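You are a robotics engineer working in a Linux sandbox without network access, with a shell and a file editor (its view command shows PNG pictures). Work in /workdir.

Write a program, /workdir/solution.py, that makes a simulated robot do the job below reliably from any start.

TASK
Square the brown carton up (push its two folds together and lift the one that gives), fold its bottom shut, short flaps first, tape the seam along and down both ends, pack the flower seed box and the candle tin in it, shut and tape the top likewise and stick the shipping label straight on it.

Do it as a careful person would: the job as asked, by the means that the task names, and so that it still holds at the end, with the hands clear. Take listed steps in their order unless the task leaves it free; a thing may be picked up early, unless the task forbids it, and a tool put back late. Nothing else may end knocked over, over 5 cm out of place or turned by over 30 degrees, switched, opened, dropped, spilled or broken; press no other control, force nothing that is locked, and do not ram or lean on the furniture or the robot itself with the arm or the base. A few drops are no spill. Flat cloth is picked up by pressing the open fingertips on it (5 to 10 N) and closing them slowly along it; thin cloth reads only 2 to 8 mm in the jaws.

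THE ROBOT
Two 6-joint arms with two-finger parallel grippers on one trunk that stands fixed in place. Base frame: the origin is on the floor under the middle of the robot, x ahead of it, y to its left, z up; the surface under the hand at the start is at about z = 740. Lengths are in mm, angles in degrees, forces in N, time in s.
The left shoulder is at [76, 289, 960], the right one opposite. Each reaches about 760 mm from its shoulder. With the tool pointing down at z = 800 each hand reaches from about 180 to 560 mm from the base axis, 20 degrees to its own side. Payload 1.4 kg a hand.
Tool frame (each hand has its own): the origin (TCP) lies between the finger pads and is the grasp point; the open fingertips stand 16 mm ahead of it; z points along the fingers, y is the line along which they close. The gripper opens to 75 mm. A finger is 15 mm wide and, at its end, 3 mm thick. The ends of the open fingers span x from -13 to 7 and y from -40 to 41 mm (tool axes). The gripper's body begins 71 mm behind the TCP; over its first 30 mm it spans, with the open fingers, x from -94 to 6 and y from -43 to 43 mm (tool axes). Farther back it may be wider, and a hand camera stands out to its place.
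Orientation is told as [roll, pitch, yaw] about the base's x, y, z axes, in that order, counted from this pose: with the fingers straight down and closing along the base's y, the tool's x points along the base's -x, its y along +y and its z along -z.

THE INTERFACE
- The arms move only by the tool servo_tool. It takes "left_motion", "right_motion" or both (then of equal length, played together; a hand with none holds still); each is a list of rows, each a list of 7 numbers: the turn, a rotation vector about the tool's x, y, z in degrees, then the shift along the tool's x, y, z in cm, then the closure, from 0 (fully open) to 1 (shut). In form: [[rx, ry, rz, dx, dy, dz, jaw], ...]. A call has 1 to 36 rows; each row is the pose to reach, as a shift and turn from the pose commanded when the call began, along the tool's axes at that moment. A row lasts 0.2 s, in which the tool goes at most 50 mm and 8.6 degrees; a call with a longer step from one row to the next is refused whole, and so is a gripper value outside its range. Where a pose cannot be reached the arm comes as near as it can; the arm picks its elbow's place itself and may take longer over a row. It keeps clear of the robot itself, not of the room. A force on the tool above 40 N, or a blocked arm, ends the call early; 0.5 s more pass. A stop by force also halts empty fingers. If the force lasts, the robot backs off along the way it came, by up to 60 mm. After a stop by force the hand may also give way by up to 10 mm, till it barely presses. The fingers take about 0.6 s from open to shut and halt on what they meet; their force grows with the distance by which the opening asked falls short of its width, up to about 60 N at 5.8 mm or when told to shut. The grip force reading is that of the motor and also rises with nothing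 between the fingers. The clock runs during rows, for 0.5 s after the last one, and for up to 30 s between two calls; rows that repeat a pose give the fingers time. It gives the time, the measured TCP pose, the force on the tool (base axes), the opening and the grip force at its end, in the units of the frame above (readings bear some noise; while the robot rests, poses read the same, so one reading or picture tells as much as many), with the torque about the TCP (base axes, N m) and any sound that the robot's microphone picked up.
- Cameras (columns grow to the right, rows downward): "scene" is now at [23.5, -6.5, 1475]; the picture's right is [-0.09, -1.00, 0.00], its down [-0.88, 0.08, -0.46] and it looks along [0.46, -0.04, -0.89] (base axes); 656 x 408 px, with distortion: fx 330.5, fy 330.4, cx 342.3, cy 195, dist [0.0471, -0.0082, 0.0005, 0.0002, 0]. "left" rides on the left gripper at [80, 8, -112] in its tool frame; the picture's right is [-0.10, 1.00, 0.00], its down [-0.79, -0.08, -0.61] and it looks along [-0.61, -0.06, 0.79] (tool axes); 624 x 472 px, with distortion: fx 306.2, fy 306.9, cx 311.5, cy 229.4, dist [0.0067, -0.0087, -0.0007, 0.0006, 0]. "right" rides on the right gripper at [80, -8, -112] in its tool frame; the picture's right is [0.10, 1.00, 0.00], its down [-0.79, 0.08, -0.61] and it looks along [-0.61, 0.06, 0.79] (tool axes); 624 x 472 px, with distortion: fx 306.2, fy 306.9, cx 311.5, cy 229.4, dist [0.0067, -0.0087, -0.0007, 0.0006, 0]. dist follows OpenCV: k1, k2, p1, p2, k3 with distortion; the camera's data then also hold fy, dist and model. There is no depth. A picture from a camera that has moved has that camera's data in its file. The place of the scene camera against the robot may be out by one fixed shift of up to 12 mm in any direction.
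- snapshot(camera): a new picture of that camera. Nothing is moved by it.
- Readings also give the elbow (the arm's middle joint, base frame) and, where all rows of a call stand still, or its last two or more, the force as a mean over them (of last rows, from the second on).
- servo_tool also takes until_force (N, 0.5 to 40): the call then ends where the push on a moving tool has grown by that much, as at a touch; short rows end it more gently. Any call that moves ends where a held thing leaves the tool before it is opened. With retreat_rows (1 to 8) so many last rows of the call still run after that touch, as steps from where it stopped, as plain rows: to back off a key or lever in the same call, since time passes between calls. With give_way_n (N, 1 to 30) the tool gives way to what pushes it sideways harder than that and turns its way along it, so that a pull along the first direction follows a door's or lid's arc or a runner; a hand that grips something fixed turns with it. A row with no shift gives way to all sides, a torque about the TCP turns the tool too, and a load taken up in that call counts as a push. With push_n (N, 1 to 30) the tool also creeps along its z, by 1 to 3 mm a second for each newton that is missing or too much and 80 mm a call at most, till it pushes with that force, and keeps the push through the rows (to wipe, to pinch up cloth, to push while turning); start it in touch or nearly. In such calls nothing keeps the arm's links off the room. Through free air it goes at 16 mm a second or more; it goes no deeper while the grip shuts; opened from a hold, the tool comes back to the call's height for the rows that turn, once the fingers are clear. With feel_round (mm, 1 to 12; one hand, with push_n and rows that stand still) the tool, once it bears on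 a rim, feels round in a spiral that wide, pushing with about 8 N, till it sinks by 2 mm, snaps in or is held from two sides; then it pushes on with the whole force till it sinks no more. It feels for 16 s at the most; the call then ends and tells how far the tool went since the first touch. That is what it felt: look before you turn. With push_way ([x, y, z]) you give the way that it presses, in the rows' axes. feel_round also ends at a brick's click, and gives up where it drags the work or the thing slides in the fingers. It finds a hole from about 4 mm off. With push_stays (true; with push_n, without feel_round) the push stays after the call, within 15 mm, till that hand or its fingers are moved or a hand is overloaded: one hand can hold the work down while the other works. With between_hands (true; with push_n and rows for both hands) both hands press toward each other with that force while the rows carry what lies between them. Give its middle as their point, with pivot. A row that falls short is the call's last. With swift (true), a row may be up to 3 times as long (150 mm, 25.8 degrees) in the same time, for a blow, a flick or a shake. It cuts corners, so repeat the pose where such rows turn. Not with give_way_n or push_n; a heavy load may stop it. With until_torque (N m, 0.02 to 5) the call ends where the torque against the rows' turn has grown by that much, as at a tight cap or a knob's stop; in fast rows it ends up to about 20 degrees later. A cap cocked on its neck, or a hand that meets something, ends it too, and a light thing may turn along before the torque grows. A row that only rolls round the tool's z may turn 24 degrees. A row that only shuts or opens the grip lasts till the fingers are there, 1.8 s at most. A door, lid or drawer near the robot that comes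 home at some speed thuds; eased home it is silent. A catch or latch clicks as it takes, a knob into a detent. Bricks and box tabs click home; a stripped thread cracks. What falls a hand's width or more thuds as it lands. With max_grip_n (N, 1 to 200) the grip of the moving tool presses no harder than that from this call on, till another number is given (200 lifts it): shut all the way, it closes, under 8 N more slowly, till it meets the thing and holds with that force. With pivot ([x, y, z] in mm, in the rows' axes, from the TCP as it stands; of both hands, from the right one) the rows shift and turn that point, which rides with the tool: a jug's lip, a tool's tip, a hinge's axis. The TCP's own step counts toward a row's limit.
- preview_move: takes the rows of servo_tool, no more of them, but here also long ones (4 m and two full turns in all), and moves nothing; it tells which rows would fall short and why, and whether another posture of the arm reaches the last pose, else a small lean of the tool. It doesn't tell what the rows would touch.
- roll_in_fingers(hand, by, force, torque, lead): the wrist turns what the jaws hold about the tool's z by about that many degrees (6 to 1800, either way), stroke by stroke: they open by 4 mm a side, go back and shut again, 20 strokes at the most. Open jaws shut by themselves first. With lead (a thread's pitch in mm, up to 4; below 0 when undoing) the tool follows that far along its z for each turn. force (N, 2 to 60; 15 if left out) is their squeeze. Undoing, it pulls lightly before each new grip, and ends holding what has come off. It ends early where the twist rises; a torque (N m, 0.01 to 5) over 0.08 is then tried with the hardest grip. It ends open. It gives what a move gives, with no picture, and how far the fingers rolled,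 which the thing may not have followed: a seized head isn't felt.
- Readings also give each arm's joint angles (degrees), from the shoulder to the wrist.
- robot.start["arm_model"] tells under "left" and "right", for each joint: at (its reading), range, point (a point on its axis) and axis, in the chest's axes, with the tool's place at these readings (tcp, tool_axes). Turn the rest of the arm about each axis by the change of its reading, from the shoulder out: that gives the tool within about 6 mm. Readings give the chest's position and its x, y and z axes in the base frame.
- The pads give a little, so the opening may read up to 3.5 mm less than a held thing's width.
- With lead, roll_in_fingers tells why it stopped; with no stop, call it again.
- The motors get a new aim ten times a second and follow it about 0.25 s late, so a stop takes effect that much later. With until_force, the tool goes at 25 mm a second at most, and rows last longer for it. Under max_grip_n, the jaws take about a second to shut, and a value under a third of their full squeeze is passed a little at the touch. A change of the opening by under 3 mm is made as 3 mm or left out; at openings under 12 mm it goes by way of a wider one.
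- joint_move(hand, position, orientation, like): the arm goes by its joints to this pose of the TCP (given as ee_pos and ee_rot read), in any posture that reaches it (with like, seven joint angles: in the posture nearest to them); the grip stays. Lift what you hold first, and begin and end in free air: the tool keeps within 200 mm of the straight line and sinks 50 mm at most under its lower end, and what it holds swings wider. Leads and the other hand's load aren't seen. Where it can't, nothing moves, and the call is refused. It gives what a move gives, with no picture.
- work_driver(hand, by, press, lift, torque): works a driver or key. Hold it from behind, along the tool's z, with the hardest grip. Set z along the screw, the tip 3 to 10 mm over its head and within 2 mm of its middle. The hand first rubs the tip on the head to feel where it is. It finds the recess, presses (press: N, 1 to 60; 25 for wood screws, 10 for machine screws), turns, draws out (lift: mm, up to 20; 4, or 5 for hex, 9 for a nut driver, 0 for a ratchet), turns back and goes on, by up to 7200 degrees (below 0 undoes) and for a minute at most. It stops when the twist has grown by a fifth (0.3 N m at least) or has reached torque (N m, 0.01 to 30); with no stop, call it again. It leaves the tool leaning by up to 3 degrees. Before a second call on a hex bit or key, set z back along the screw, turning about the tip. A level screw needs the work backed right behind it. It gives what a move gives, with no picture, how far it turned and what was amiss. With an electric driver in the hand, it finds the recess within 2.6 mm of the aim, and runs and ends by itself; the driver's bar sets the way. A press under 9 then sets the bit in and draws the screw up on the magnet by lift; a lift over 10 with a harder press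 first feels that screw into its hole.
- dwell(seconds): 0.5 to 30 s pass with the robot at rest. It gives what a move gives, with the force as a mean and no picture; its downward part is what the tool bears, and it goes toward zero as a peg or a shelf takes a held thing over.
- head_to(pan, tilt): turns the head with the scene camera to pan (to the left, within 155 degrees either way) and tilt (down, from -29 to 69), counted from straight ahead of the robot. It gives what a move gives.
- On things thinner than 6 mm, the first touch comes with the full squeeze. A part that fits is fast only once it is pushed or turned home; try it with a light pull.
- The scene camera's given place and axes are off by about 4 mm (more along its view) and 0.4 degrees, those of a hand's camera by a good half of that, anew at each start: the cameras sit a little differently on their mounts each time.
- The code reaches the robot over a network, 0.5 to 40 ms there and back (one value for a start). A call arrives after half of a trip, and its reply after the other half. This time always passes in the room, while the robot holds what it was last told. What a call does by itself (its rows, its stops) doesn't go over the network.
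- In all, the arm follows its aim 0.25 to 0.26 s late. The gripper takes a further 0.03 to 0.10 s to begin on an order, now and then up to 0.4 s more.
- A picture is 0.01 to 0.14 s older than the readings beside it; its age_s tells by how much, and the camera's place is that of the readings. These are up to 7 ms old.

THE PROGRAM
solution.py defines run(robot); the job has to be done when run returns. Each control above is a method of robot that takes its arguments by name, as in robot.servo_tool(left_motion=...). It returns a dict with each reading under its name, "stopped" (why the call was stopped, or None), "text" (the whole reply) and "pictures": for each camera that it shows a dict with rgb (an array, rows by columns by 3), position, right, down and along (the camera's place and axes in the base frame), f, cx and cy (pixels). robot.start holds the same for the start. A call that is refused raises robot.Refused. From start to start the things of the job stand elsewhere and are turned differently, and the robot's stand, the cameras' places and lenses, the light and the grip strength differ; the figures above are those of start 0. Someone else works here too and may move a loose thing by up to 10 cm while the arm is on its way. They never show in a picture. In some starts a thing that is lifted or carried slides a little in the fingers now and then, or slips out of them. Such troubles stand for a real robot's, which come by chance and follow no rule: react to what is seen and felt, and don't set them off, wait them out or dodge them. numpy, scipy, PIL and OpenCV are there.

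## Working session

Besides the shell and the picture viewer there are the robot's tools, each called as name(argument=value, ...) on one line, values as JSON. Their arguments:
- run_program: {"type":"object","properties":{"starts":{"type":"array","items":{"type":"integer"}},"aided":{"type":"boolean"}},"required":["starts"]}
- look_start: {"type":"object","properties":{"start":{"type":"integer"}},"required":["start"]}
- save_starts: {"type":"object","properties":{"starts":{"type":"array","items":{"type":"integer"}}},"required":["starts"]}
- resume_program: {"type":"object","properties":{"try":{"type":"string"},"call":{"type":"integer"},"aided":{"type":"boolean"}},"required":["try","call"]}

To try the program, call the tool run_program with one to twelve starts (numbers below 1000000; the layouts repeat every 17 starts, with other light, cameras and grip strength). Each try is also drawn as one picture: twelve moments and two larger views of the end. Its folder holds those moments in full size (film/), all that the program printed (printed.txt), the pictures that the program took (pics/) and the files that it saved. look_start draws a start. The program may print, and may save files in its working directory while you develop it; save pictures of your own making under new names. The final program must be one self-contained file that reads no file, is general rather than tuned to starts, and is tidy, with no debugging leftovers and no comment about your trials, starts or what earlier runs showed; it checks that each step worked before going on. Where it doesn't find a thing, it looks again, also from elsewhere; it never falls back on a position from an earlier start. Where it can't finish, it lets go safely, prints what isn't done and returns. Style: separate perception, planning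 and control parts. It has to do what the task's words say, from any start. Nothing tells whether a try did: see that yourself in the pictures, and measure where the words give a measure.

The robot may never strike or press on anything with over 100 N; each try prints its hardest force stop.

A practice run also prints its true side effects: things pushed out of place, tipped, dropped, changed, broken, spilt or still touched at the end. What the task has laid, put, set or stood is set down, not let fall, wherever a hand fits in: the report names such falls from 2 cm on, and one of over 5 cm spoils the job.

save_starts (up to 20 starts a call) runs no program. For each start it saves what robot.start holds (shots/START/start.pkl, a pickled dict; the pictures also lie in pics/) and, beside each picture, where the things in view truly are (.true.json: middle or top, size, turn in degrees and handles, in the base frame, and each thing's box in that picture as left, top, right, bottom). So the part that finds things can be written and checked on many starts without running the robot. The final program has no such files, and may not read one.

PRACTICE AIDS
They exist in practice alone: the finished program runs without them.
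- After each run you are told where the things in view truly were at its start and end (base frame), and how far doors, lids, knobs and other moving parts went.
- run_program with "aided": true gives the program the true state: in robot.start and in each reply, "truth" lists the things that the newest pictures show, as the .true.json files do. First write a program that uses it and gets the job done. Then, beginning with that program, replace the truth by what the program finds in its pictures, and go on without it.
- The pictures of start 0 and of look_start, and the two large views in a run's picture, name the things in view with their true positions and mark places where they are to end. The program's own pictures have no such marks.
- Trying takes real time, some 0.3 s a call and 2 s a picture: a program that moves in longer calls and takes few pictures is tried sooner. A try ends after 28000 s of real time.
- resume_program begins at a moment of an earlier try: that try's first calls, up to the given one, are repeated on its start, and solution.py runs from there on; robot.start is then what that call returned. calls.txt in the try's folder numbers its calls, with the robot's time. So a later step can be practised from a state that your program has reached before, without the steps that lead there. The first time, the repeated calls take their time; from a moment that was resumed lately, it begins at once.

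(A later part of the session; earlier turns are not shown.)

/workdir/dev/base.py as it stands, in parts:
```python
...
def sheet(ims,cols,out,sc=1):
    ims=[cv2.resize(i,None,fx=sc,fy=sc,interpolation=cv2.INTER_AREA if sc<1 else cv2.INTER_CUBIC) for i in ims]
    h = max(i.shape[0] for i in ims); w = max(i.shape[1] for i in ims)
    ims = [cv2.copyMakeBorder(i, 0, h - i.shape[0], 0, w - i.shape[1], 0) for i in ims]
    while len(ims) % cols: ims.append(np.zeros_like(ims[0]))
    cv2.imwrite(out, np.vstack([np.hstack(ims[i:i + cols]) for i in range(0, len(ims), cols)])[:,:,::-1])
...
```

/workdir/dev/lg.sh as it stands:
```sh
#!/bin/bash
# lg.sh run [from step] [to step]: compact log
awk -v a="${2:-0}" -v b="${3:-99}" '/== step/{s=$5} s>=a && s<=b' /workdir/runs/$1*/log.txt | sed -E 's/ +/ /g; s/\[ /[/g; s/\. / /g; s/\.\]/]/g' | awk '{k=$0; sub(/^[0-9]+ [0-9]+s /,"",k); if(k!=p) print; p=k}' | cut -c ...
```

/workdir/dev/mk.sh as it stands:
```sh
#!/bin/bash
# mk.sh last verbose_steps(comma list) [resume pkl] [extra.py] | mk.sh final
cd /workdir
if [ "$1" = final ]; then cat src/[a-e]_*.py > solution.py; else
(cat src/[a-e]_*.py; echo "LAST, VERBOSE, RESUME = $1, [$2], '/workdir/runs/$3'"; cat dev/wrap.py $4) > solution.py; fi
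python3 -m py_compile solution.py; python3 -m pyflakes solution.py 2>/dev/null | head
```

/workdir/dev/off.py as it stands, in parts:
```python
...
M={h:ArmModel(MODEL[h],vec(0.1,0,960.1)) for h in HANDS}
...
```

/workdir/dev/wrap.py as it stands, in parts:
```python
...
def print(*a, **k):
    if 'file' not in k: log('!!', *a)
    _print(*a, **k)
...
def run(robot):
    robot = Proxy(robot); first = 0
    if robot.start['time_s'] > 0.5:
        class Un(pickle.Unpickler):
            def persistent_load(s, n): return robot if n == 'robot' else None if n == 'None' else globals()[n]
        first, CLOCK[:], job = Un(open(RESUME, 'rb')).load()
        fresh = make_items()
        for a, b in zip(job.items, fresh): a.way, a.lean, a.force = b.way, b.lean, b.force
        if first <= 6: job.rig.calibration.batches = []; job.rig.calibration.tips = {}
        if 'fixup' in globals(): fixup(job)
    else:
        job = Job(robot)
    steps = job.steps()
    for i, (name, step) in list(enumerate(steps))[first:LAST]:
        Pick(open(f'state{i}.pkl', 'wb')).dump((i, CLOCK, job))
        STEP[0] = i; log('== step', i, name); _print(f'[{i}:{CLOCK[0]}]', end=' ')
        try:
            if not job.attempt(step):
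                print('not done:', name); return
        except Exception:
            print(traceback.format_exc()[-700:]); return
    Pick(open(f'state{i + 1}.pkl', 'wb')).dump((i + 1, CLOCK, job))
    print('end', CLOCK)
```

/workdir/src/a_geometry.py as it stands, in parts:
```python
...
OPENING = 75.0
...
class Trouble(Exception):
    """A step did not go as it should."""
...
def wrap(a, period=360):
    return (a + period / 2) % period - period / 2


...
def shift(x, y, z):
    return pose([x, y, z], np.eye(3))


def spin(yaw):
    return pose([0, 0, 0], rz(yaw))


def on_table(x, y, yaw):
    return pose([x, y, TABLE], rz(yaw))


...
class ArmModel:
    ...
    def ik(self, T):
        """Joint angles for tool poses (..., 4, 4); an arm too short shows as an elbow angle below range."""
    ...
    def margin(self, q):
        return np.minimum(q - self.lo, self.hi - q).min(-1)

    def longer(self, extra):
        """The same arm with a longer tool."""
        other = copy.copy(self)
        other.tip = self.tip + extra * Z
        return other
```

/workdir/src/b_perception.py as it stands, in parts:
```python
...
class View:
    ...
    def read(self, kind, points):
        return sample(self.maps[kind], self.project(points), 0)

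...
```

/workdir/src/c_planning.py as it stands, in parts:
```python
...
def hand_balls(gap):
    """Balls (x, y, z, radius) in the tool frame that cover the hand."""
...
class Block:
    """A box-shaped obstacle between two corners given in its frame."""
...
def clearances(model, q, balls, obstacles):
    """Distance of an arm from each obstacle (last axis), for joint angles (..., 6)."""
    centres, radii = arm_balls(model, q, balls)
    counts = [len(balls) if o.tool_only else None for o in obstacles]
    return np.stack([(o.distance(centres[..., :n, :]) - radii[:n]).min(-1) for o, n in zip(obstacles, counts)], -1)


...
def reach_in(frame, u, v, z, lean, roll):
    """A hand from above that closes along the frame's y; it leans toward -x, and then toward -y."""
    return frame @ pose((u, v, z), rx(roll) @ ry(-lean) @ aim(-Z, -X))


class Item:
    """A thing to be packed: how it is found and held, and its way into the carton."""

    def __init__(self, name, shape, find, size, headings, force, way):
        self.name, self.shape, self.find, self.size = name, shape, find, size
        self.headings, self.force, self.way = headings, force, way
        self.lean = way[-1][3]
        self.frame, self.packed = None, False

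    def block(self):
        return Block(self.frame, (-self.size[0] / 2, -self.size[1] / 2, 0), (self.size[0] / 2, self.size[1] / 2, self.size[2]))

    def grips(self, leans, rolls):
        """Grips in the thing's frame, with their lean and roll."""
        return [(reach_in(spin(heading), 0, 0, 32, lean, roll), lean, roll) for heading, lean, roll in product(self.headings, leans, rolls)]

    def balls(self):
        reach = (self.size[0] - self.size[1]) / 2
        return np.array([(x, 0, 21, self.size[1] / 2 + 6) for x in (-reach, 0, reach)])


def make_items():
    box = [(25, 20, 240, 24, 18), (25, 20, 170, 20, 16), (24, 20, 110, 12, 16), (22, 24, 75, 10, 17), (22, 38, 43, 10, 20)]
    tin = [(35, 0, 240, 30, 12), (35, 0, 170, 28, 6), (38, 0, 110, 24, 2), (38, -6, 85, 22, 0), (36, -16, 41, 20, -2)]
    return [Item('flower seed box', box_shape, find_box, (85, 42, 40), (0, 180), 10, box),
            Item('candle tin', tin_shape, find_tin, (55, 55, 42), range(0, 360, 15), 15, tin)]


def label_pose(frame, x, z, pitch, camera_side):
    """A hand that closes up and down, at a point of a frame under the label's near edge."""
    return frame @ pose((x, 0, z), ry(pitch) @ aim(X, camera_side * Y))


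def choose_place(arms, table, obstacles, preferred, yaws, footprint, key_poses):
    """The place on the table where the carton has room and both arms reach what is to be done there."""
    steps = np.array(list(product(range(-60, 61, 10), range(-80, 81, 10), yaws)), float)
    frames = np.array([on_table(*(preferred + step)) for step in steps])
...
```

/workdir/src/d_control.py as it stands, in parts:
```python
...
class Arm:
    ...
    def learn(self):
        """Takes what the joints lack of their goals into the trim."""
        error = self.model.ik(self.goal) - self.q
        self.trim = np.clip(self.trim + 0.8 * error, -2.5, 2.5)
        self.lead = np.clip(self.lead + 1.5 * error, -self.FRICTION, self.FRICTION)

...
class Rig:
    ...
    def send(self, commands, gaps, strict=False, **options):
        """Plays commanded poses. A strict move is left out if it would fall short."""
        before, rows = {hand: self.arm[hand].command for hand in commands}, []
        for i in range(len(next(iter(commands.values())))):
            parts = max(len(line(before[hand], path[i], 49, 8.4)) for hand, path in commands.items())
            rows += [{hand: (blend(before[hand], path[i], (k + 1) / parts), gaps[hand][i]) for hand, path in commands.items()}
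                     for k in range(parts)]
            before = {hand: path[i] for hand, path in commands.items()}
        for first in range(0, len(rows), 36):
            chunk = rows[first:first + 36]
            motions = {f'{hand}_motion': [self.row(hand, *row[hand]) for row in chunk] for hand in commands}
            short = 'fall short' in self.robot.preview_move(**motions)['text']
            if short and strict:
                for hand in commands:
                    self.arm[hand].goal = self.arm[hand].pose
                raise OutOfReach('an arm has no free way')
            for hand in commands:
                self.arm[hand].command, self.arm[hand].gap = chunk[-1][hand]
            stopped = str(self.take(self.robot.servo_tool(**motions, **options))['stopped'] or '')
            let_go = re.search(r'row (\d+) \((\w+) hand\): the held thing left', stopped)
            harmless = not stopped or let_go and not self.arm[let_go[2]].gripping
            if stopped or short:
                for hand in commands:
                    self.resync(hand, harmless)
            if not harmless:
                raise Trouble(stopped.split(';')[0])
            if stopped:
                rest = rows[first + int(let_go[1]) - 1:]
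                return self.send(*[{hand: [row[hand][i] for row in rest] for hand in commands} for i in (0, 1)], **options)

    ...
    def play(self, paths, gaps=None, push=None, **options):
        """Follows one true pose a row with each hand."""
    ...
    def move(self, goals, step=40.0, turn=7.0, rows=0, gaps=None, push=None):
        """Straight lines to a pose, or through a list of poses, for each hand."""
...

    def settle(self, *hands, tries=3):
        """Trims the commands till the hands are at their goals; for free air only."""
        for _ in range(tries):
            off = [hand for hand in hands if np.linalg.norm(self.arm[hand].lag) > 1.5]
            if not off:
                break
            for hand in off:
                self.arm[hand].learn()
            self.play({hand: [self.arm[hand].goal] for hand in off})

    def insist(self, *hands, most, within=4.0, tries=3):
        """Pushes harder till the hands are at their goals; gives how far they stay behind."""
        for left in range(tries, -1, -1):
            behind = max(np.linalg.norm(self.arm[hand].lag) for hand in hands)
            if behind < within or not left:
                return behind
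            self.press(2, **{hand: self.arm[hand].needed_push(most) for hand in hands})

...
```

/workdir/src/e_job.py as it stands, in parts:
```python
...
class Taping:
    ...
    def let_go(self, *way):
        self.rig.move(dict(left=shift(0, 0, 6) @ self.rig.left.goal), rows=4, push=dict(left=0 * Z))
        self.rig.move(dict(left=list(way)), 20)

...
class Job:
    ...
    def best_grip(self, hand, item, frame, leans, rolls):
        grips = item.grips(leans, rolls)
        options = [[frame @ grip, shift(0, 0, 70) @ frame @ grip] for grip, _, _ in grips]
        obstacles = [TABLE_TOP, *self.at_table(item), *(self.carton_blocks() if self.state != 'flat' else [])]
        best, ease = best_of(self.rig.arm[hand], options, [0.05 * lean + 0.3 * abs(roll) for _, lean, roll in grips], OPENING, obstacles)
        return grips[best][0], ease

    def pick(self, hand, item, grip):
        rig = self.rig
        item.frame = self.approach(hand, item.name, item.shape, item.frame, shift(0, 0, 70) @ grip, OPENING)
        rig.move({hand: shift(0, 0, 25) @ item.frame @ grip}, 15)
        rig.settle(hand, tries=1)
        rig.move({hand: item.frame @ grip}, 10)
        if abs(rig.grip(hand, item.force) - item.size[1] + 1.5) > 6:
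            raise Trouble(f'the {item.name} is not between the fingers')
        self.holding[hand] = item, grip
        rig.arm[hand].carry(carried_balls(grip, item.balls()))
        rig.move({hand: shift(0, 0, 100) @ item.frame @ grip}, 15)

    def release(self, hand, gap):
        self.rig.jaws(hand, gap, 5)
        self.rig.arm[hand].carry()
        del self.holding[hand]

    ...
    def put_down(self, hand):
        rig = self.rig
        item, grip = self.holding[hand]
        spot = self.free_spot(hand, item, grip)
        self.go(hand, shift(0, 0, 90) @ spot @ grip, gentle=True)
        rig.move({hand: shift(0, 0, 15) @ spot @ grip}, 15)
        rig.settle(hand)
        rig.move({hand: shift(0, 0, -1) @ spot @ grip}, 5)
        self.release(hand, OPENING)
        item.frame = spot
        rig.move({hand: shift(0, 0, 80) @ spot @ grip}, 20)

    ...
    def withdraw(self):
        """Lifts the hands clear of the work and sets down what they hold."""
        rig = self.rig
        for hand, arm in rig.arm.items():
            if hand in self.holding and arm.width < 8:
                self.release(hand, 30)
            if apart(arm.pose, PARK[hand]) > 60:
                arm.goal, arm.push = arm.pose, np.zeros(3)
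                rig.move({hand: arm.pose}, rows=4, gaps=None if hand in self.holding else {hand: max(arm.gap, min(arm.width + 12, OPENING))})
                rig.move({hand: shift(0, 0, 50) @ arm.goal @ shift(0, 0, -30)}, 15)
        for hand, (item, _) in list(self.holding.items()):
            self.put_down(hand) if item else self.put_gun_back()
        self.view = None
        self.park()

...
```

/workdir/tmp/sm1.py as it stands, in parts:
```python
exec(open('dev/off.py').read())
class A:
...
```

```bash
cd /workdir && dev/lg.sh 064 11 11 | cut -c1-120 | sed -n 3,40p | grep -v refit;  dev/lg.sh 064 12 13 | cut -c1-110 | grep -v "find carton\|play R\|refit"| head -90
```

```text
612 666s find carton [429.3 -103.6 -0.3] [89 88 89 85] q0.78
614 671s play R 328,-172,961 lag 1,-1,-3 F 1,-1,1 |
616 675s play L 316,-39,956 lag 14,5,2 F 0,0,0 |
618 677s play L 309,-44,872 lag 14,5,1 F 0,0,1 | R 320,-165,872 lag 3,-2,2 F 0,-1,1 |
620 678s play L 320,-40,871 lag 4,0,2 F 0,2,1 | R 323,-167,872 lag 0,1,1 F 0,0,0 |
622 678s play L 322,-40,873 lag 2,0,1 F 0,1,0 | R 322,-166,875 lag 0,-1,-2 F 1,1,-1 |
624 679s play L 325,-41,876 lag -2,1,-2 F -1,1,-1 | R 322,-166,873 lag 1,-1,0 F 0,-1,0 |
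625 679s pic BB=90 FB=90 FT=2 LB=90 RB=90 w=89 c[430, -23, 866] y-180 t90
627 680s play L 327,-51,874 lag -4,-3,0 F 0,3,1 | R 327,-158,871 lag -5,6,3 F 0,-3,0 |
629 682s play L 326,-52,874 lag -3,0,-1 F 2,2,1 | R 326,-158,871 lag -4,3,3 F 0,-4,0 |
631 683s play L 328,-51,901 lag -4,-1,-2 F 0,4,-2 | R 327,-157,899 lag -3,3,0 F 0,-5,-1 |
633 685s play L 330,-51,943 lag -3,-1,-1 F 0,4,-2 | R 328,-157,940 lag -1,3,2 F -1,-4,-1 |
635 687s play L 335,-51,985 lag -3,0,0 F 0,3,-1 | R 331,-158,984 lag 1,3,1 F -2,-4,-1 |
637 688s play L 346,-51,1010 lag -1,0,1 F -1,5,-2 | R 345,-158,1011 lag -1,3,0 F -1,-4,-1 |
639 690s play L 409,-51,999 lag -1,-1,2 F -3,5,-2 | R 408,-158,1002 lag -1,3,-1 F -2,-3,-1 |
641 692s play L 453,-49,975 lag -1,-4,1 F -2,6,-1 | R 454,-156,978 lag -2,1,-2 F -2,-5,-2 |
643 693s play L 455,-49,968 lag -2,-4,-5 F 1,3,1 | R 453,-157,967 lag -1,2,-4 F 1,-4,1 |
645 695s play L 453,-46,966 lag -1,-3,-2 F 0,0,0 | R 452,-160,964 lag -1,2,0 F -1,0,0 |
647 696s play L 451,-37,965 lag 1,0,6 F 0,-1,1 | R 452,-169,974 lag 0,-1,-2 F -1,0,0 |
649 697s play L 439,-22,1026 lag 0,0,0 F 1,-1,0 | R 435,-186,1025 lag 3,0,0 F 2,0,1 |
651 700s play L 234,402,979 lag -3,-2,-3 F 1,0,1 |
653 704s play R 200,-521,979 lag 1,0,-3 F 0,0,0 |
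654 704s pic c[468, -21, 854] y-89 t91
654 704s find carton [475.5 -101.6 0.5] [] q0.61
654 704s observe tumbled
656 712s play R 337,-101,1015 lag 1,-1,-1 F 1,0,0 |
658 713s play R 341,-102,968 lag 1,-1,-1 F -1,0,1 |
660 714s play R 340,-102,966 lag 1,-1,0 F 0,0,0 |
661 714s pic BB=90 FB=90 LB=90 w=89 c[468, -21, 854] y-89 t91
663 715s play R 389,-102,980 lag 1,-1,0 F -1,1,-2 |
665 720s grip right 3.5
667 726s play R 552,-105,889 lag -13,-5,-7 F 0,0,2 |
669 730s play R 391,-181,889 lag -6,2,-7 F 1,0,4 |
673 733s play R 387,-175,932 lag -2,-1,0 F 1,1,-1 |
675 736s play R 201,-524,975 lag 0,3,2 F 1,-1,0 |
676 736s pic w=89 c[463, -68, 792] y-89 t90
676 736s == step 12 pack the flower seed box
676 736s find flower seed box [364.9 222.3 0.1] [] q0.70 true [363 222 -179]
676 736s best_grip left flower seed box 15.2
678 742s play L 369,222,828 lag -2,1,0 F 0,0,0 |
680 742s play L 366,222,827 lag 1,0,1 F -2,0,0 |
682 743s play L 366,222,828 lag 1,0,0 F 0,0,0 |
683 743s approach left flower seed box [362.6 221.6 0.1]
685 745s play L 367,221,786 lag -2,0,-3 F 0,0,1 |
687 746s play L 366,221,784 lag -1,1,-1 F 0,0,0 |
689 747s play L 365,221,757 lag 0,0,1 F 0,1,0 |
691 751s grip left 41.3
693 753s play L 367,221,858 lag -2,1,0 F 0,-1,-1 |
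695 757s STOP stopped in row 9 (left hand): the held thing left the tool; the commanded pose is now the measur
695 757s HEARD thud
696 758s !! trouble: stopped in row 9 (left hand): the held thing left the tool
700 761s play L 451,216,941 lag 0,0,0 F -1,0,0 |
702 762s play L 439,215,1021 lag -2,3,-3 F 0,0,-1 |
704 765s play L 231,400,977 lag 0,0,-1 F 0,0,-1 |
705 765s pic w=89 c[463, -68, 792] y-89 t90
707 768s pic w=89 c[463, -68, 792] y-89 t90
708 769s find flower seed box [430.3 226.1 -7.7] [] q0.69 true [427 226 173]
708 769s best_grip left flower seed box 0.9
708 769s best_grip left flower seed box 9.7
708 769s best_grip right flower seed box 2.7
710 772s play L 438,223,835 lag -3,3,-6 F -2,1,1 |
712 772s play L 432,226,826 lag 3,-1,3 F 1,1,0 |
714 773s play L 435,225,829 lag 0,0,0 F 0,0,0 |
715 773s approach left flower seed box [414.2 227.6 -8.4]
717 774s play L 418,226,782 lag 1,1,2 F 0,0,0 |
719 775s play L 418,227,781 lag 0,-1,3 F 0,0,0 |
721 776s play L 419,228,758 lag 0,-1,0 F -1,0,1 |
723 781s grip left 41.3
725 783s play L 417,228,857 lag 2,-1,2 F -1,0,-2 |
727 790s play L 358,239,846 lag 1,-3,3 F 0,0,-2 |
729 791s play L 359,237,770 lag 1,-2,3 F 0,1,-1 |
731 792s play L 354,237,771 lag 5,-1,3 F 0,0,-1 |
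733 793s play L 366,235,777 lag -6,0,-4 F 0,0,-2 |
735 794s play L 359,234,775 lag 0,1,-1 F 1,1,-1 |
737 795s play L 358,234,765 lag 1,1,-8 F -1,1,5 |
741 799s play L 362,235,844 lag -2,1,-5 F 0,1,-1 |
743 804s play L 233,399,980 lag -1,1,-3 F 1,-1,0 |
744 804s pic w=89 c[463, -68, 792] y-89 t90
744 804s find flower seed box [361 228.5 80.1] [] q0.69 true [358 229 81]
744 804s best_grip left flower seed box 15.2
746 809s play L 362,231,830 lag -1,0,-2 F 0,1,0 |
748 810s play L 362,231,828 lag -1,0,0 F 0,0,0 |
749 810s approach left flower seed box [356.2 227.9 79.5]
751 812s play L 356,229,784 lag 1,2,-1 F 0,-2,0 |
753 812s play L 355,230,782 lag 1,0,1 F -2,0,0 |
755 813s play L 357,232,757 lag 0,-2,1 F -1,0,0 |
757 818s grip left 41.4
759 820s play L 357,233,858 lag 0,-2,0 F 0,0,-2 |
763 830s play L 411,-102,964 lag 0,-1,4 F 1,-1,-1 |
765 831s play L 412,-102,966 lag 0,-1,1 F 1,0,-1 |
767 832s play L 412,-103,968 lag 0,0,0 F -1,2,-2 |
768 832s pic BB=90 FB=90 LB=90 RB=90 w=89 c[463, -68, 792] y-89 t90
770 834s play L 408,-99,893 lag 3,-3,5 F -2,2,-1 |
772 836s play L 410,-100,838 lag 1,1,-1 F -2,3,-2 |
774 837s play L 411,-98,801 lag 4,1,1 F -1,3,-1 |
776 839s play L 429,-98,771 lag 2,1,-1 F -1,0,2 |
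780 845s play L 413,-105,971 lag -1,1,-3 F -1,0,0 |
782 850s play L 230,400,977 lag 1,0,-1 F 1,1,1 |
783 850s pic w=89 c[463, -68, 792] y-89 t90
783 850s == step 13 pack the candle tin
783 850s find candle tin [261.8 182 1.3] [] q0.74 true [260 182 125]
783 850s best_grip left candle tin 14.9
785 856s play L 267,185,830 lag -3,1,-1 F 0,0,-1 |
787 857s play L 265,186,828 lag -1,0,1 F 2,0,0 |
788 857s approach left candle tin [259 184 1.3]
790 858s play L 261,188,784 lag 0,0,0 F 0,0,1 |
792 859s play L 260,189,758 lag 1,-1,1 F 1,0,0 |
794 863s grip left 54.1
796 865s play L 262,188,860 lag -1,0,-1 F 0,0,-2 |
800 875s play L 388,-116,970 lag 2,1,-2 F 1,-2,0 |
802 876s play L 390,-114,968 lag 1,-1,1 F -1,2,-2 |
803 876s pic BB=90 FB=90 LB=90 RB=90 w=89 c[463, -68, 792] y-89 t90
805 878s play L 386,-111,893 lag 3,-3,5 F -1,1,-1 |
807 880s play L 388,-116,837 lag 1,-1,1 F -2,1,-1 |
809 881s play L 382,-114,812 lag 1,-2,0 F -3,2,0 |
811 882s play L 379,-120,801 lag -7,6,-33 F -2,4,9 |
811 882s !! trouble: the candle tin does not go in
813 884s play L 380,-120,803 lag -1,0,-2 F 0,0,3 |
815 885s play L 377,-106,875 lag 2,-2,4 F -2,1,-3 |
817 894s play L 354,218,846 lag 4,-2,2 F 1,0,0 |
819 896s play L 357,219,772 lag 0,-3,1 F 0,-1,-1 |
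821 897s play L 356,216,773 lag 2,0,1 F 0,1,0 |
823 898s play L 356,215,773 lag 2,1,1 F 0,0,-1 |
825 898s play L 358,216,773 lag 0,0,1 F -1,0,-2 |
827 900s play L 360,215,760 lag -2,1,-2 F 0,0,-1 |
831 903s play L 361,215,844 lag -3,0,-5 F -1,0,0 |
```

View /workdir/runs/064_start0/film.png

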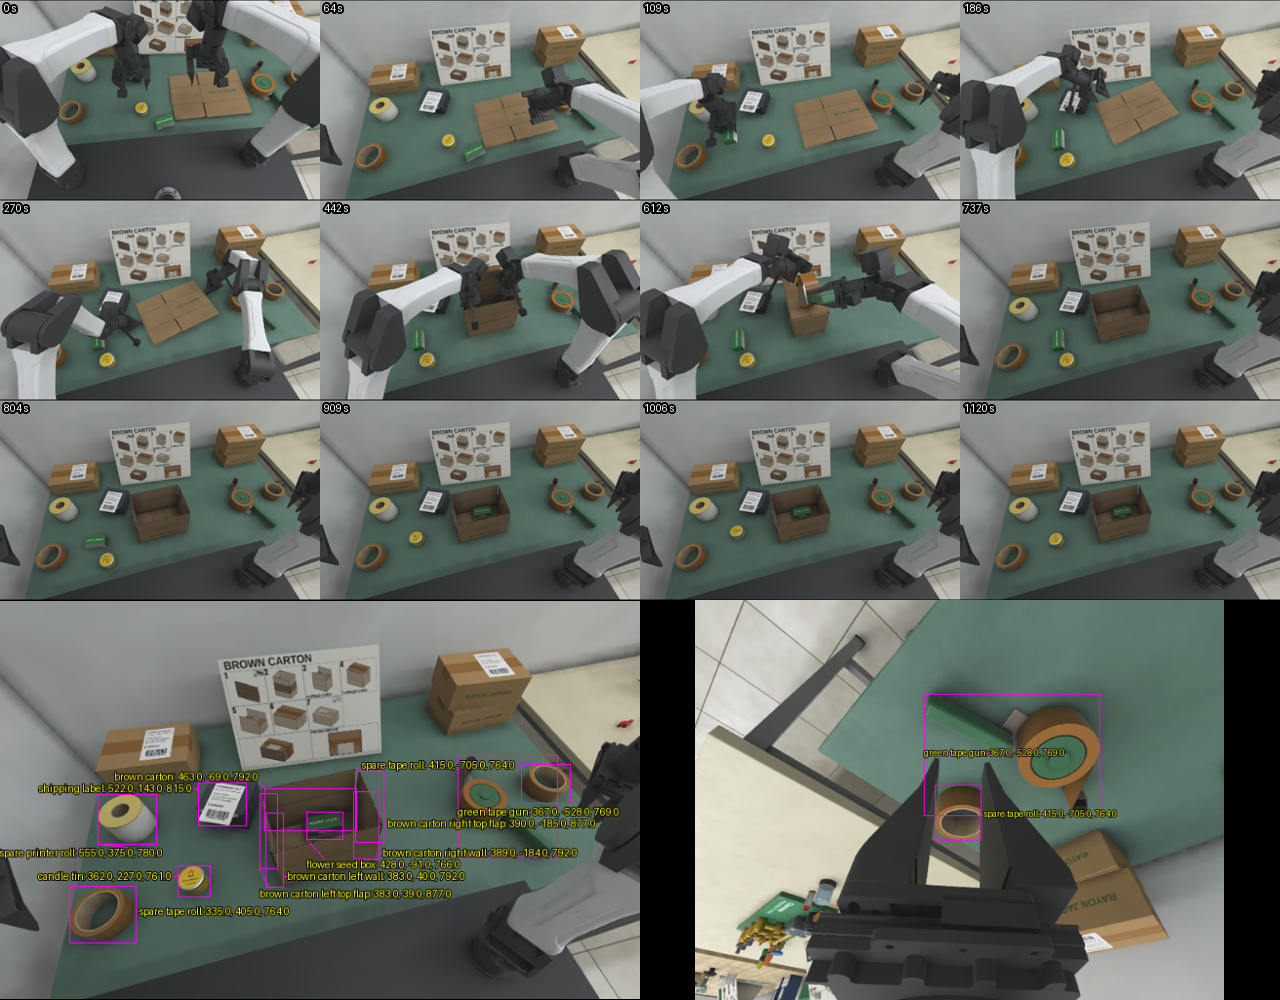

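```bash
cd /workdir && dev/lg.sh 064 13 13 | grep -B7 -A8 "STOP" | cut -c1-120 | grep -v "find carton\|pic"; cat > tmp/w1.py <<'E'
exec(open('dev/off.py').read())
m=M['left'].longer(-3.5)
def walls(K): return [Block(K,(110,-80,0),(140,80,177)),Block(K,(-140,-80,0),(-110,80,177)),Block(K,(-115,74.7,0),(115,100,180)),Block(K,(-115,-100,0),(115,-74.7,180))]
def ev(K,p,gap):
    q=m.ik(reach_in(K,*p)); return m.margin(q),clearances(m,q,hand_balls(gap),walls(K))
for place in ((385,-70,-90),(385,-50,-90),(385,-50,-82)):
  K=on_table(*place); print(place)
  for name,gap,lev in (('box',49,[(240,20,None),(170,22,None),(125,24,None),(85,34,None),(43,42,22)]),('tin',61,[(240,-5,None),(170,-8,None),(120,-12,None),(85,-15,None),(40,-15,21)])):
    o=[]
    for z,v,u in lev:
        best=None
        for uu,l,r in product([u] if u else range(10,41,3),range(4,33,2),range(-6,28,2)):
            a,c=ev(K,(uu,v,z,l,r),gap); s=min(a,c.min(),9)+0.02*c.min()-0.02*abs(r)-0.01*l-0.01*uu
            if best is None or s>best[0]: best=(s,(uu,v,z,l,r),a,c)
        o.append(f'{best[1]} j{best[2]:.0f} c{best[3].round().astype(int).clip(-99,30).tolist()}'.replace(', ',','))
    print(' ',name,*o)
E
python3 tmp/w1.py
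```

```text
893 971s play L 371,224,829 lag 1,1,0 F 0,0,0 |
894 971s refit q0.80 d11
894 971s approach left candle tin [364.8 225.3 5.5]
896 973s play L 367,227,785 lag 2,-1,-1 F 1,0,2 |
898 973s play L 370,226,784 lag -1,0,0 F -1,0,0 |
900 975s play L 370,226,758 lag 0,-1,1 F -1,0,0 |
902 978s grip left 54.2
904 980s STOP stopped in row 7 (left hand): the held thing left the tool; the commanded pose is now the measured one
905 980s !! trouble: stopped in row 7 (left hand): the held thing left the tool
907 982s play L 376,224,854 lag 0,1,0 F 0,1,-1 |
909 984s play L 370,221,936 lag -5,3,-4 F 0,0,-1 |
911 992s play L 362,215,851 lag -5,1,-2 F -1,0,-1 |
913 993s play L 361,215,784 lag -4,1,-10 F -3,0,10 |
915 994s play L 361,214,784 lag -3,2,-10 F -2,1,16 |
917 995s play L 361,215,783 lag -3,1,-10 F 0,1,22 |
919 995s play L 360,215,783 lag -3,1,-9 F -2,1,24 |
(385, -70, -90)
  box (10,20,240,28,0) j13 c[30,30,30,30] (10,22,170,12,6) j12 c[30,30,20,30] (10,24,125,4,12) j19 c[20,30,15,30] (10,34,85,4,18) j35 c[11,9,9,30] (22,42,43,6,18) j41 c[2,15,1,27]
  tin (10,-5,240,24,0) j12 c[30,30,30,30] (10,-8,170,12,0) j10 c[30,30,30,23] (10,-12,120,10,-4) j13 c[30,26,23,9] (19,-15,85,8,-6) j10 c[8,10,22,8] (21,-15,40,10,-6) j24 c[9,7,21,8]
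(385, -50, -90)
  box (10,20,240,24,0) j9 c[30,30,30,30] (10,22,170,8,6) j11 c[30,30,20,30] (10,24,125,4,12) j25 c[20,30,15,30] (10,34,85,4,18) j40 c[11,9,9,30] (22,42,43,6,18) j46 c[2,15,1,27]
  tin (10,-5,240,22,0) j13 c[30,30,30,30] (10,-8,170,10,0) j12 c[30,30,30,23] (10,-12,120,6,-4) j11 c[25,30,24,9] (10,-15,85,4,-6) j13 c[11,12,22,8] (21,-15,40,10,-6) j29 c[9,7,21,8]
(385, -50, -82)
  box (10,20,240,22,0) j9 c[30,30,30,30] (10,22,170,8,6) j10 c[30,30,20,30] (10,24,125,4,12) j22 c[20,30,15,30] (10,34,85,4,18) j36 c[11,9,9,30] (22,42,43,6,18) j43 c[2,15,1,27]
  tin (10,-5,240,20,0) j11 c[30,30,30,30] (10,-8,170,10,0) j12 c[30,30,30,23] (10,-12,120,6,-4) j11 c[25,30,24,9] (10,-15,85,4,-6) j13 c[11,12,22,8] (21,-15,40,10,-6) j30 c[9,7,21,8]
```

```bash
cd /workdir && dev/lg.sh 064 13 13 | tail -24 | cut -c1-100 | grep -v "find carton"; grep -n "HEARD" runs/064*/log.txt
```

```text
996 1074s grip left 54.6
998 1076s play L 369,223,859 lag 1,0,0 F 0,1,-1 |
1000 1084s play L 389,-116,967 lag 1,-1,1 F -1,2,-1 |
1002 1085s play L 390,-117,965 lag 0,0,4 F 1,-2,0 |
1004 1086s play L 390,-116,965 lag 1,-1,3 F 0,0,-1 |
1006 1086s play L 390,-117,968 lag 0,0,0 F 0,-1,-1 |
1007 1086s pic BB=90 FB=90 LB=90 RB=90 w=89 c[463, -69, 792] y-88 t90
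1007 1086s refit q0.51 d0
1009 1088s play L 389,-116,901 lag 0,0,-3 F -3,2,-1 |
1011 1090s play L 392,-120,846 lag -3,2,-9 F 0,0,-1 |
1013 1091s play L 385,-120,819 lag -3,2,-7 F -1,2,-1 |
1015 1093s play L 380,-123,804 lag -8,6,-36 F -2,4,9 |
1015 1093s !! trouble: the candle tin does not go in
1017 1094s play L 381,-123,806 lag -1,0,-2 F 0,1,3 |
1019 1096s play L 383,-112,882 lag -3,1,-1 F 1,-2,-1 |
1021 1105s play L 357,215,850 lag 1,1,-1 F 0,0,0 |
1023 1107s play L 360,216,775 lag -2,-1,-1 F 0,-1,-1 |
1025 1108s play L 359,215,776 lag -1,1,-2 F 0,0,0 |
1027 1108s play L 360,215,774 lag -3,1,0 F 1,0,0 |
1029 1109s play L 353,217,772 lag 4,-1,2 F 0,0,-1 |
1031 1110s play L 356,217,759 lag 2,-1,-1 F 0,0,3 |
1035 1114s play L 360,217,840 lag -3,-1,-2 F 0,0,-1 |
1037 1120s play L 234,401,980 lag -3,-1,-4 F 0,0,-1 |
1037 1120s !! not done: pack the candle tin
58:695 757s HEARD thud
```

```bash
cd /workdir && ls runs/064*/pics | grep -E "left.png" | tr '\n' ' '; cat > tmp/d2.py <<'E'
exec(open('dev/off.py').read())
fs=sorted(glob.glob('runs/064*/pics/*left.png'))
fs=[f for f in fs if int(os.path.basename(f)[:-9])>0][-8:-3]
ims=[cv2.imread(f)[::-1,::-1,::-1] for f in fs]
g=sorted(glob.glob('runs/063_start15/pics/*right.png'))[-1]; ims.append(cv2.imread(g)[::-1,::-1,::-1])
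sheet(ims,3,'tmp/o.png',0.6)
E
python3 tmp/d2.py
```

```text
1032_left.png 727_left.png 759_left.png 793_left.png 832_left.png 887_left.png 938_left.png 981_left.png 
```

View /workdir/tmp/o.png

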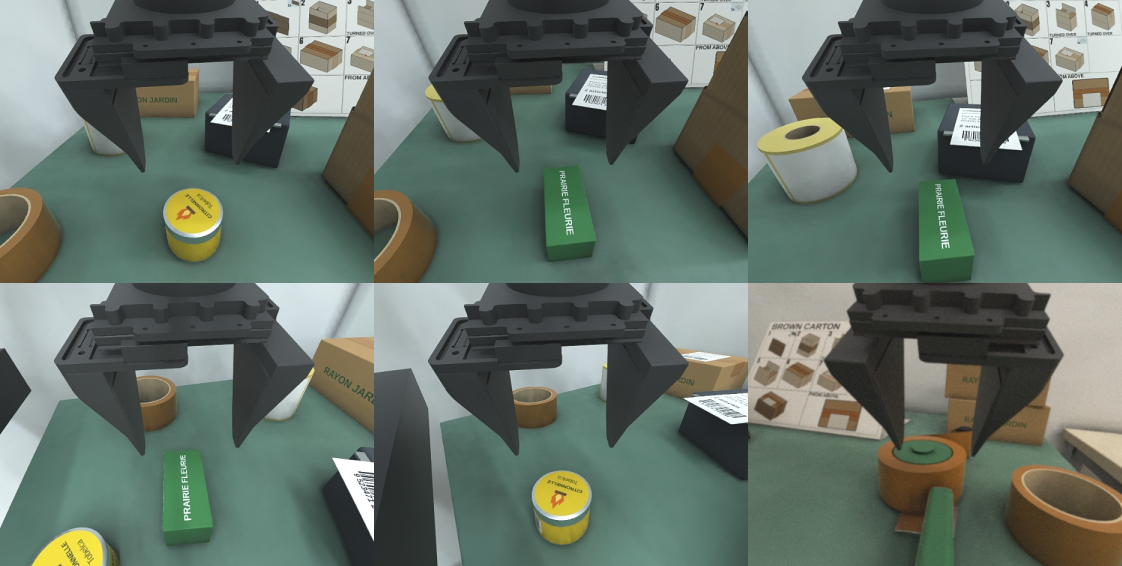

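```bash
cd /workdir && python3 - <<'E'
p='src/c_planning.py'; s=open(p).read()
old=s[s.index("class Item:"):s.index("def label_pose")]
new='''class Item:
    """A thing to be packed: how it is found and held, and its way into the carton."""

    def __init__(self, name, shape, find, size, headings, force, off_middle, way):
        self.name, self.shape, self.find, self.size = name, shape, find, size
        self.headings, self.force, self.off_middle, self.way = headings, force, off_middle, way
        self.lean = way[-1][3]
        self.frame, self.packed = None, False

    def block(self):
        return Block(self.frame, (-self.size[0] / 2, -self.size[1] / 2, 0), (self.size[0] / 2, self.size[1] / 2, self.size[2]))

    def grips(self, leans, rolls):
        """Grips in the thing's frame, with their lean and roll."""
        return [(reach_in(spin(heading), self.off_middle, 0, 32, lean, roll), lean, roll)
                for heading, lean, roll in product(self.headings, leans, rolls)]

    def balls(self):
        reach = (self.size[0] - self.size[1]) / 2
        return np.array([(x, 0, 21, self.size[1] / 2 + 6) for x in (-reach, 0, reach)])


def make_items():
    """Both go side by side into the carton's middle, where the short flaps can be bent down past them."""
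    box = [(14, 15, 240, 28, 4), (14, 18, 170, 16, 8), (14, 24, 125, 10, 12), (16, 33, 85, 8, 18), (17, 42, 43, 8, 19)]
    tin = [(14, -5, 240, 26, 0), (14, -10, 170, 16, -1), (15, -15, 120, 11, -4), (17, -18, 85, 9, -6), (17, -18, 39, 8, -6)]
    return [Item('flower seed box', box_shape, find_box, (85, 42, 40), (0, 180), 12, 12, box),
            Item('candle tin', tin_shape, find_tin, (55, 55, 42), range(0, 360, 15), 15, 0, tin)]


def above(grip):
    """The pose from which a grip is looked at and made."""
    return shift(0, 0, 25) @ grip @ shift(0, 0, -52)


'''
s=s.replace(old,new); open(p,'w').write(s)

p='src/d_control.py'; s=open(p).read()
s=s.replace("""            if stopped or short:
                for hand in commands:
                    self.resync""","""            if let_go:
                self.arm[let_go[2]].gripping = False
            if stopped or short:
                for hand in commands:
                    self.resync""")
old=s[s.index("    def settle(self"):s.index("    def insist(")]
new='''    def settle(self, *hands, tries=3):
        """Trims the commands till the hands are at their goals; for free air only."""
        for _ in range(tries):
            off = {self.arm[hand]: (self.arm[hand].lag, self.arm[hand].trim) for hand in hands
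                   if np.linalg.norm(self.arm[hand].lag) > 1.5}
            if not off:
                break
            for arm in off:
                arm.learn()
            self.play({arm.name: [arm.goal] for arm in off})
            for arm, (lag, trim) in off.items():
                if np.linalg.norm(lag) > 8 and arm.lag @ lag > 0.85 * lag @ lag:
                    arm.trim = trim
                    raise Trouble(f'the {arm.name} hand is held up by something')

'''
s=s.replace(old,new); open(p,'w').write(s)

p='src/e_job.py'; s=open(p).read()
s=s.replace("[[frame @ grip, shift(0, 0, 70) @ frame @ grip] for","[[frame @ grip, frame @ above(grip)] for")
s=s.replace("""item.frame, shift(0, 0, 70) @ grip, OPENING)
        rig.move({hand: shift(0, 0, 25) @ item.frame @ grip}, 15)""","""item.frame, above(grip), OPENING)
        rig.move({hand: shift(0, 0, 28) @ item.frame @ grip}, 15)""")
s=s.replace("if hand in self.holding and arm.width < 8:","if hand in self.holding and (arm.width < 8 or not arm.gripping):")
s=s.replace("self.release(hand, 30)","self.release(hand, OPENING)")
open(p,'w').write(s)
p='dev/wrap.py'; s=open(p).read()
s=s.replace("a.way, a.lean, a.force = b.way, b.lean, b.force","a.way, a.lean, a.force, a.off_middle = b.way, b.lean, b.force, b.off_middle")
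open(p,'w').write(s)
E
dev/mk.sh 17 13,16 064_start0/state12.pkl
```

```text
(no output)
```

resume_program(try="064_start0", call=676, aided=true)

```text
start 0: the program ran to its end; ended at 1343 s after 647 calls; force stops 0; side effects: none; picture: runs/065_start0/film.png
truly, at the start (base frame, mm): brown carton middle [381.0, -168.0, 742.0], turned -89.0 degrees; flower seed box middle [248.0, -14.0, 760.0], turned 103.0 degrees; brown carton inside top [337.0, -169.0, 818.0], turned -89.0 degrees; candle tin middle [320.0, 88.0, 761.0], turned -126.0 degrees; shipping label middle [522.0, 143.0, 815.0], turned -114.0 degrees; brown carton left bottom flap middle [296.0, -135.0, 748.0], turned to 0.0 degrees (shut 90.0, open 0.0); brown carton front bottom flap middle [292.0, -170.0, 742.0], turned to 0.0 degrees (shut 90.0, open 0.0); brown carton left wall middle [381.0, -133.0, 748.0], turned to 2.0 degrees (shut 90.0, open 0.0); label feeder middle [546.0, 132.0, 777.0], turned -114.0 degrees; brown carton back bottom flap middle [295.0, -320.0, 751.0], turned to 0.0 degrees (shut 90.0, open 0.0); brown carton left top flap middle [466.0, -132.0, 748.0], turned to 0.0 degrees (shut 90.0, open 0.0); brown carton back wall middle [384.0, -318.0, 751.0], turned to 178.0 degrees (shut 90.0, open 0.0); brown carton front top flap middle [470.0, -167.0, 742.0], turned to 0.0 degrees (shut 90.0, open 0.0); brown carton back top flap middle [473.0, -317.0, 751.0], turned to 0.0 degrees (shut 90.0, open 0.0); spare tape roll middle [335.0, 405.0, 764.0], turned -90.0 degrees; spare printer roll middle [555.0, 375.0, 780.0], turned -90.0 degrees
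truly, at the end (base frame, mm): brown carton middle [450.0, -223.0, 792.0], turned -169.0 degrees; candle tin middle [419.0, -129.0, 766.0], turned -105.0 degrees; shipping label middle [522.0, 143.0, 815.0], turned -114.0 degrees; spare tape roll middle [335.0, 405.0, 764.0], turned -90.0 degrees; spare tape roll middle [415.0, -705.0, 764.0], turned -90.0 degrees; spare printer roll middle [555.0, 375.0, 780.0], turned -90.0 degrees; green tape gun middle [512.0, -566.0, 769.0], turned -1.0 degrees; brown carton right top flap middle [362.0, -161.0, 838.0], turned to 91.3 degrees (shut 90.0, open 0.0); brown carton right wall middle [325.0, -168.0, 792.0], turned to 89.3 degrees (shut 90.0, open 0.0); brown carton front top flap middle [442.0, -185.0, 843.0], turned to 90.4 degrees (shut 90.0, open 0.0)
truly, parts that move: brown carton left bottom flap turns from 90 (shut) to 0 (open) degrees: 0 at the start, 0 to 89.9 on the way, 89.7 at the end; brown carton front bottom flap turns from 90 (shut) to 0 (open) degrees: 0 at the start, 0 to 90.3 on the way, 90 at the end; brown carton left wall turns from 90 (shut) to 0 (open) degrees: 2 at the start, 2 to 89.4 on the way, 89.3 at the end; brown carton back bottom flap turns from 90 (shut) to 0 (open) degrees: 0 at the start, 0 to 90.3 on the way, 90 at the end; brown carton left top flap turns from 90 (shut) to 0 (open) degrees: 0 at the start, 0 to 142.8 on the way, 91.2 at the end; brown carton back wall turns from 90 (shut) to 0 (open) degrees: 178 at the start, 90.6 to 178 on the way, 90.7 at the end; brown carton front top flap turns from 90 (shut) to 0 (open) degrees: 0 at the start, 0 to 90.4 on the way, 90.4 at the end; brown carton back top flap turns from 90 (shut) to 0 (open) degrees: 0 at the start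, -0.1 to 90.4 on the way, 90.4 at the end
[12:676] [13:714] [14:755] [15:869] trouble: the left hand is held up by something
trouble: the tape does not come off the roll
trouble: stopped in row 13 (right hand): the held thing left the tool
trouble: the tape does not come off the roll
trouble: the tape does not hold
not done: tape the top
```

```bash
cd /workdir && dev/lg.sh 065 13 13 | cut -c1-100 | sed -n '14,22p'; dev/lg.sh 065 14 15 | grep -v " roll \|refit\|find carton" | cut -c1-120; cat > dev/rl.sh <<'E'
#!/bin/bash
/workdir/dev/lg.sh $1 $2 $2 | grep -E ' roll |!!' | awk '{$1="";$2="";$3=""; print}' | sed -E 's/^ +//; s/ \[/[/; s/-0([] ])/0\1/g' | tr '\n' ';' | cut -c1-${3:-2600}; echo
E
chmod +x dev/rl.sh; dev/rl.sh 065 15
```

```text
731 792s grip left 54.4
733 794s play L 261,185,861 lag -1,0,-3 F 0,0,-1 |
737 804s play L 381,-92,967 lag 2,-1,0 F -2,2,-1 |
739 805s play L 382,-93,968 lag 0,0,0 F -2,1,-2 |
740 805s pic FB=90 LB=90 RB=90 w=89 c[463, -68, 792] y-89 t90
740 805s refit q0.54 d1
742 807s play L 377,-94,900 lag 0,3,-4 F 1,0,-1 |
744 809s play L 373,-92,845 lag -1,2,1 F -1,2,-1 |
746 810s play L 368,-94,810 lag 0,2,2 F -1,0,-1 |
755 822s == step 14 fold the top shut
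762 836s pic FB=90 LB=90 RB=90 w=89 c[463, -68, 792] y-89 t90
800 857s insist 7 [1 4 -6] [2 -3 -7]
810 887s pic RT=87 w=89 c[463, -68, 792] y-89 t90
815 897s pic FB=90 LT=87 w=89 c[463, -68, 792] y-89 t90
819 902s grip right 3.0
828 916s pic RT=87 w=89 c[432, -200, 792] y-172 t90
835 928s pic BB=90 FB=90 LB=90 LT=87 RT=87 w=89 c[432, -200, 792] y-172 t90
869 957s pic FT=52 RT=88 w=89
869 957s == step 15 tape the top
869 957s find tape gun [361.5 -530.6 18.2] [] q0.64
878 968s approach right tape gun [351.9 -533.3 17.9]
886 974s grip right 21.9
899 989s pic BT=51 FB=90 FT=52 LB=90 LT=88 RT=88 w=89 c[432, -200, 792] y-172 t90
967 1038s !! trouble: the left hand is held up by something
1000 1074s pic FT=90 RT=90 w=89 c[432, -200, 792] y-172 t90
1000 1074s tape share 0.95
1000 1074s tape share 0.0
1000 1074s find tape gun [360.2 -533.1 19.1] [] q0.63
1009 1084s approach right tape gun [350.6 -536.1 19.1]
1017 1090s grip right 21.9
1030 1105s pic BT=90 FB=90 FT=90 LT=90 RT=90 w=89 c[432, -200, 792] y-172 t90
1116 1159s !! trouble: the tape does not come off the roll
1149 1197s pic FT=90 RT=91 w=89 c[441, -212, 792] y-170 t90
1149 1197s tape share 0.95
1149 1197s tape share 0.0
1149 1197s find tape gun [366.5 -540.1 22.3] [] q0.63
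1158 1206s approach right tape gun [356.9 -542.8 21.8]
1164 1211s grip right 21.9
1168 1217s STOP stopped in row 13 (right hand): the held thing left the tool; the commanded pose is now the measured one
1168 1217s HEARD thud
1169 1218s !! trouble: stopped in row 13 (right hand): the held thing left the tool
1178 1226s pic FT=90 RT=91 w=89 c[441, -212, 792] y-170 t90
1178 1226s tape share 0.95
1178 1226s tape share 0.0
1178 1226s find tape gun [507.4 -567.4 -1.5] [] q0.62
1187 1233s approach right tape gun [495.1 -575 -1.5]
1195 1238s grip right 21.9
1208 1256s pic BT=90 FT=90 LT=91 RT=91 w=89 c[441, -212, 792] y-170 t90
1292 1307s !! trouble: the tape does not come off the roll
1323 1342s pic FT=90 RT=91 w=89 c[450, -223, 792] y-169 t90
1323 1342s tape share 0.95
1323 1342s tape share 0.0
1323 1342s !! trouble: the tape does not hold
1323 1342s !! not done: tape the top
122 -52[131 0 -55];125 -52[125 2 -53] r;125 -42[125 -2 -42] r;125 -32[125 -1 -30];125 -22[125 -1 -19] r;125 -12[125 0 -12];127 -10[130 -1 -10];127 16[131 0 17];102 16[102 0 10];102 9[107 1 9];102 9[103 0 7] r;90 9[90 0 8] r;78 9[79 0 7];66 9[68 1 8] r;56 9[58 0 8] r;44 9[42 1 8];32 9[32 1 8] r;20 9[19 -1 8] r;8 9[7 0 8];-4 9[-6 0 8] r;-16 9[-16 0 9] r;-28 9[-28 0 9];-40 9[-40 0 9] r;-52 9[-53 -1 9] r;trouble: the left hand is held up by something;122 -52[137 -2 -55];125 -52[130 3 -53];125 -42[131 0 -45];125 -32[131 -1 -31] r;125 -22[131 0 -22];125 -12[131 0 -15] r;127 -10[140 -1 -11];127 16[137 0 11];102 16[113 -1 11];102 9[116 2 10];102 9[112 -1 9];90 9[99 1 9];78 9[88 0 9];66 9[74 1 10];66 18[80 0 26];102 18[112 0 21];102 9[110 -1 7] r;90 9[100 0 8];78 9[89 -1 8];66 9[76 0 9];56 9[67 0 9];56 18[69 -1 22];102 18[111 1 19];102 9[107 -3 6];90 9[97 0 7];78 9[87 0 7];66 9[78 1 7];56 9[67 0 8];56 18[70 1 22];102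 18[111 2 17];102 9[107 -1 5];90 9[101 0 6];78 9[88 1 6];66 9[76 0 6];56 9[67 0 7];trouble: the tape does not come off the roll;trouble: stopped in row 13 (right hand): the held thing left the tool;122 -52[135 -1 -53];125 -52[129 1 -52];125 -42[129 -1 -42];125 -32[129 0 -33];125 -22[129 0 -22];125 -12[129 0 -13];127 -10[136 -2 -12];127 16[139 -1 8];102 16[109 0 13];102 9[111 2 12];102 9[107 -1 11];90 9[94 1 11];78 9[81 1 11];66 9[69 0 11];66 18[74 1 23];102 18[108 0 23];102 9[104 -3 10];90 9[94 -1 10];78 9[83 -1 10];66 9[71 0 10];56 9[64 0 10];56 18[65 0 20];102 18[109 2 22];102 9[105 -2 8];90 9[97 0 9];78 9[86 1 9];66 9[74 1 9];56 9[61 0 9];56 18[63 0 21];102 18[109 1 22];102 9[104 -3 8];90 9[98 -1 8];78 9[86 0 9];66 9[73 0 8];56 9[64 1 8];trouble: the tape does not come off the roll;trouble: the tape does not hold;not done: tape the top;
```

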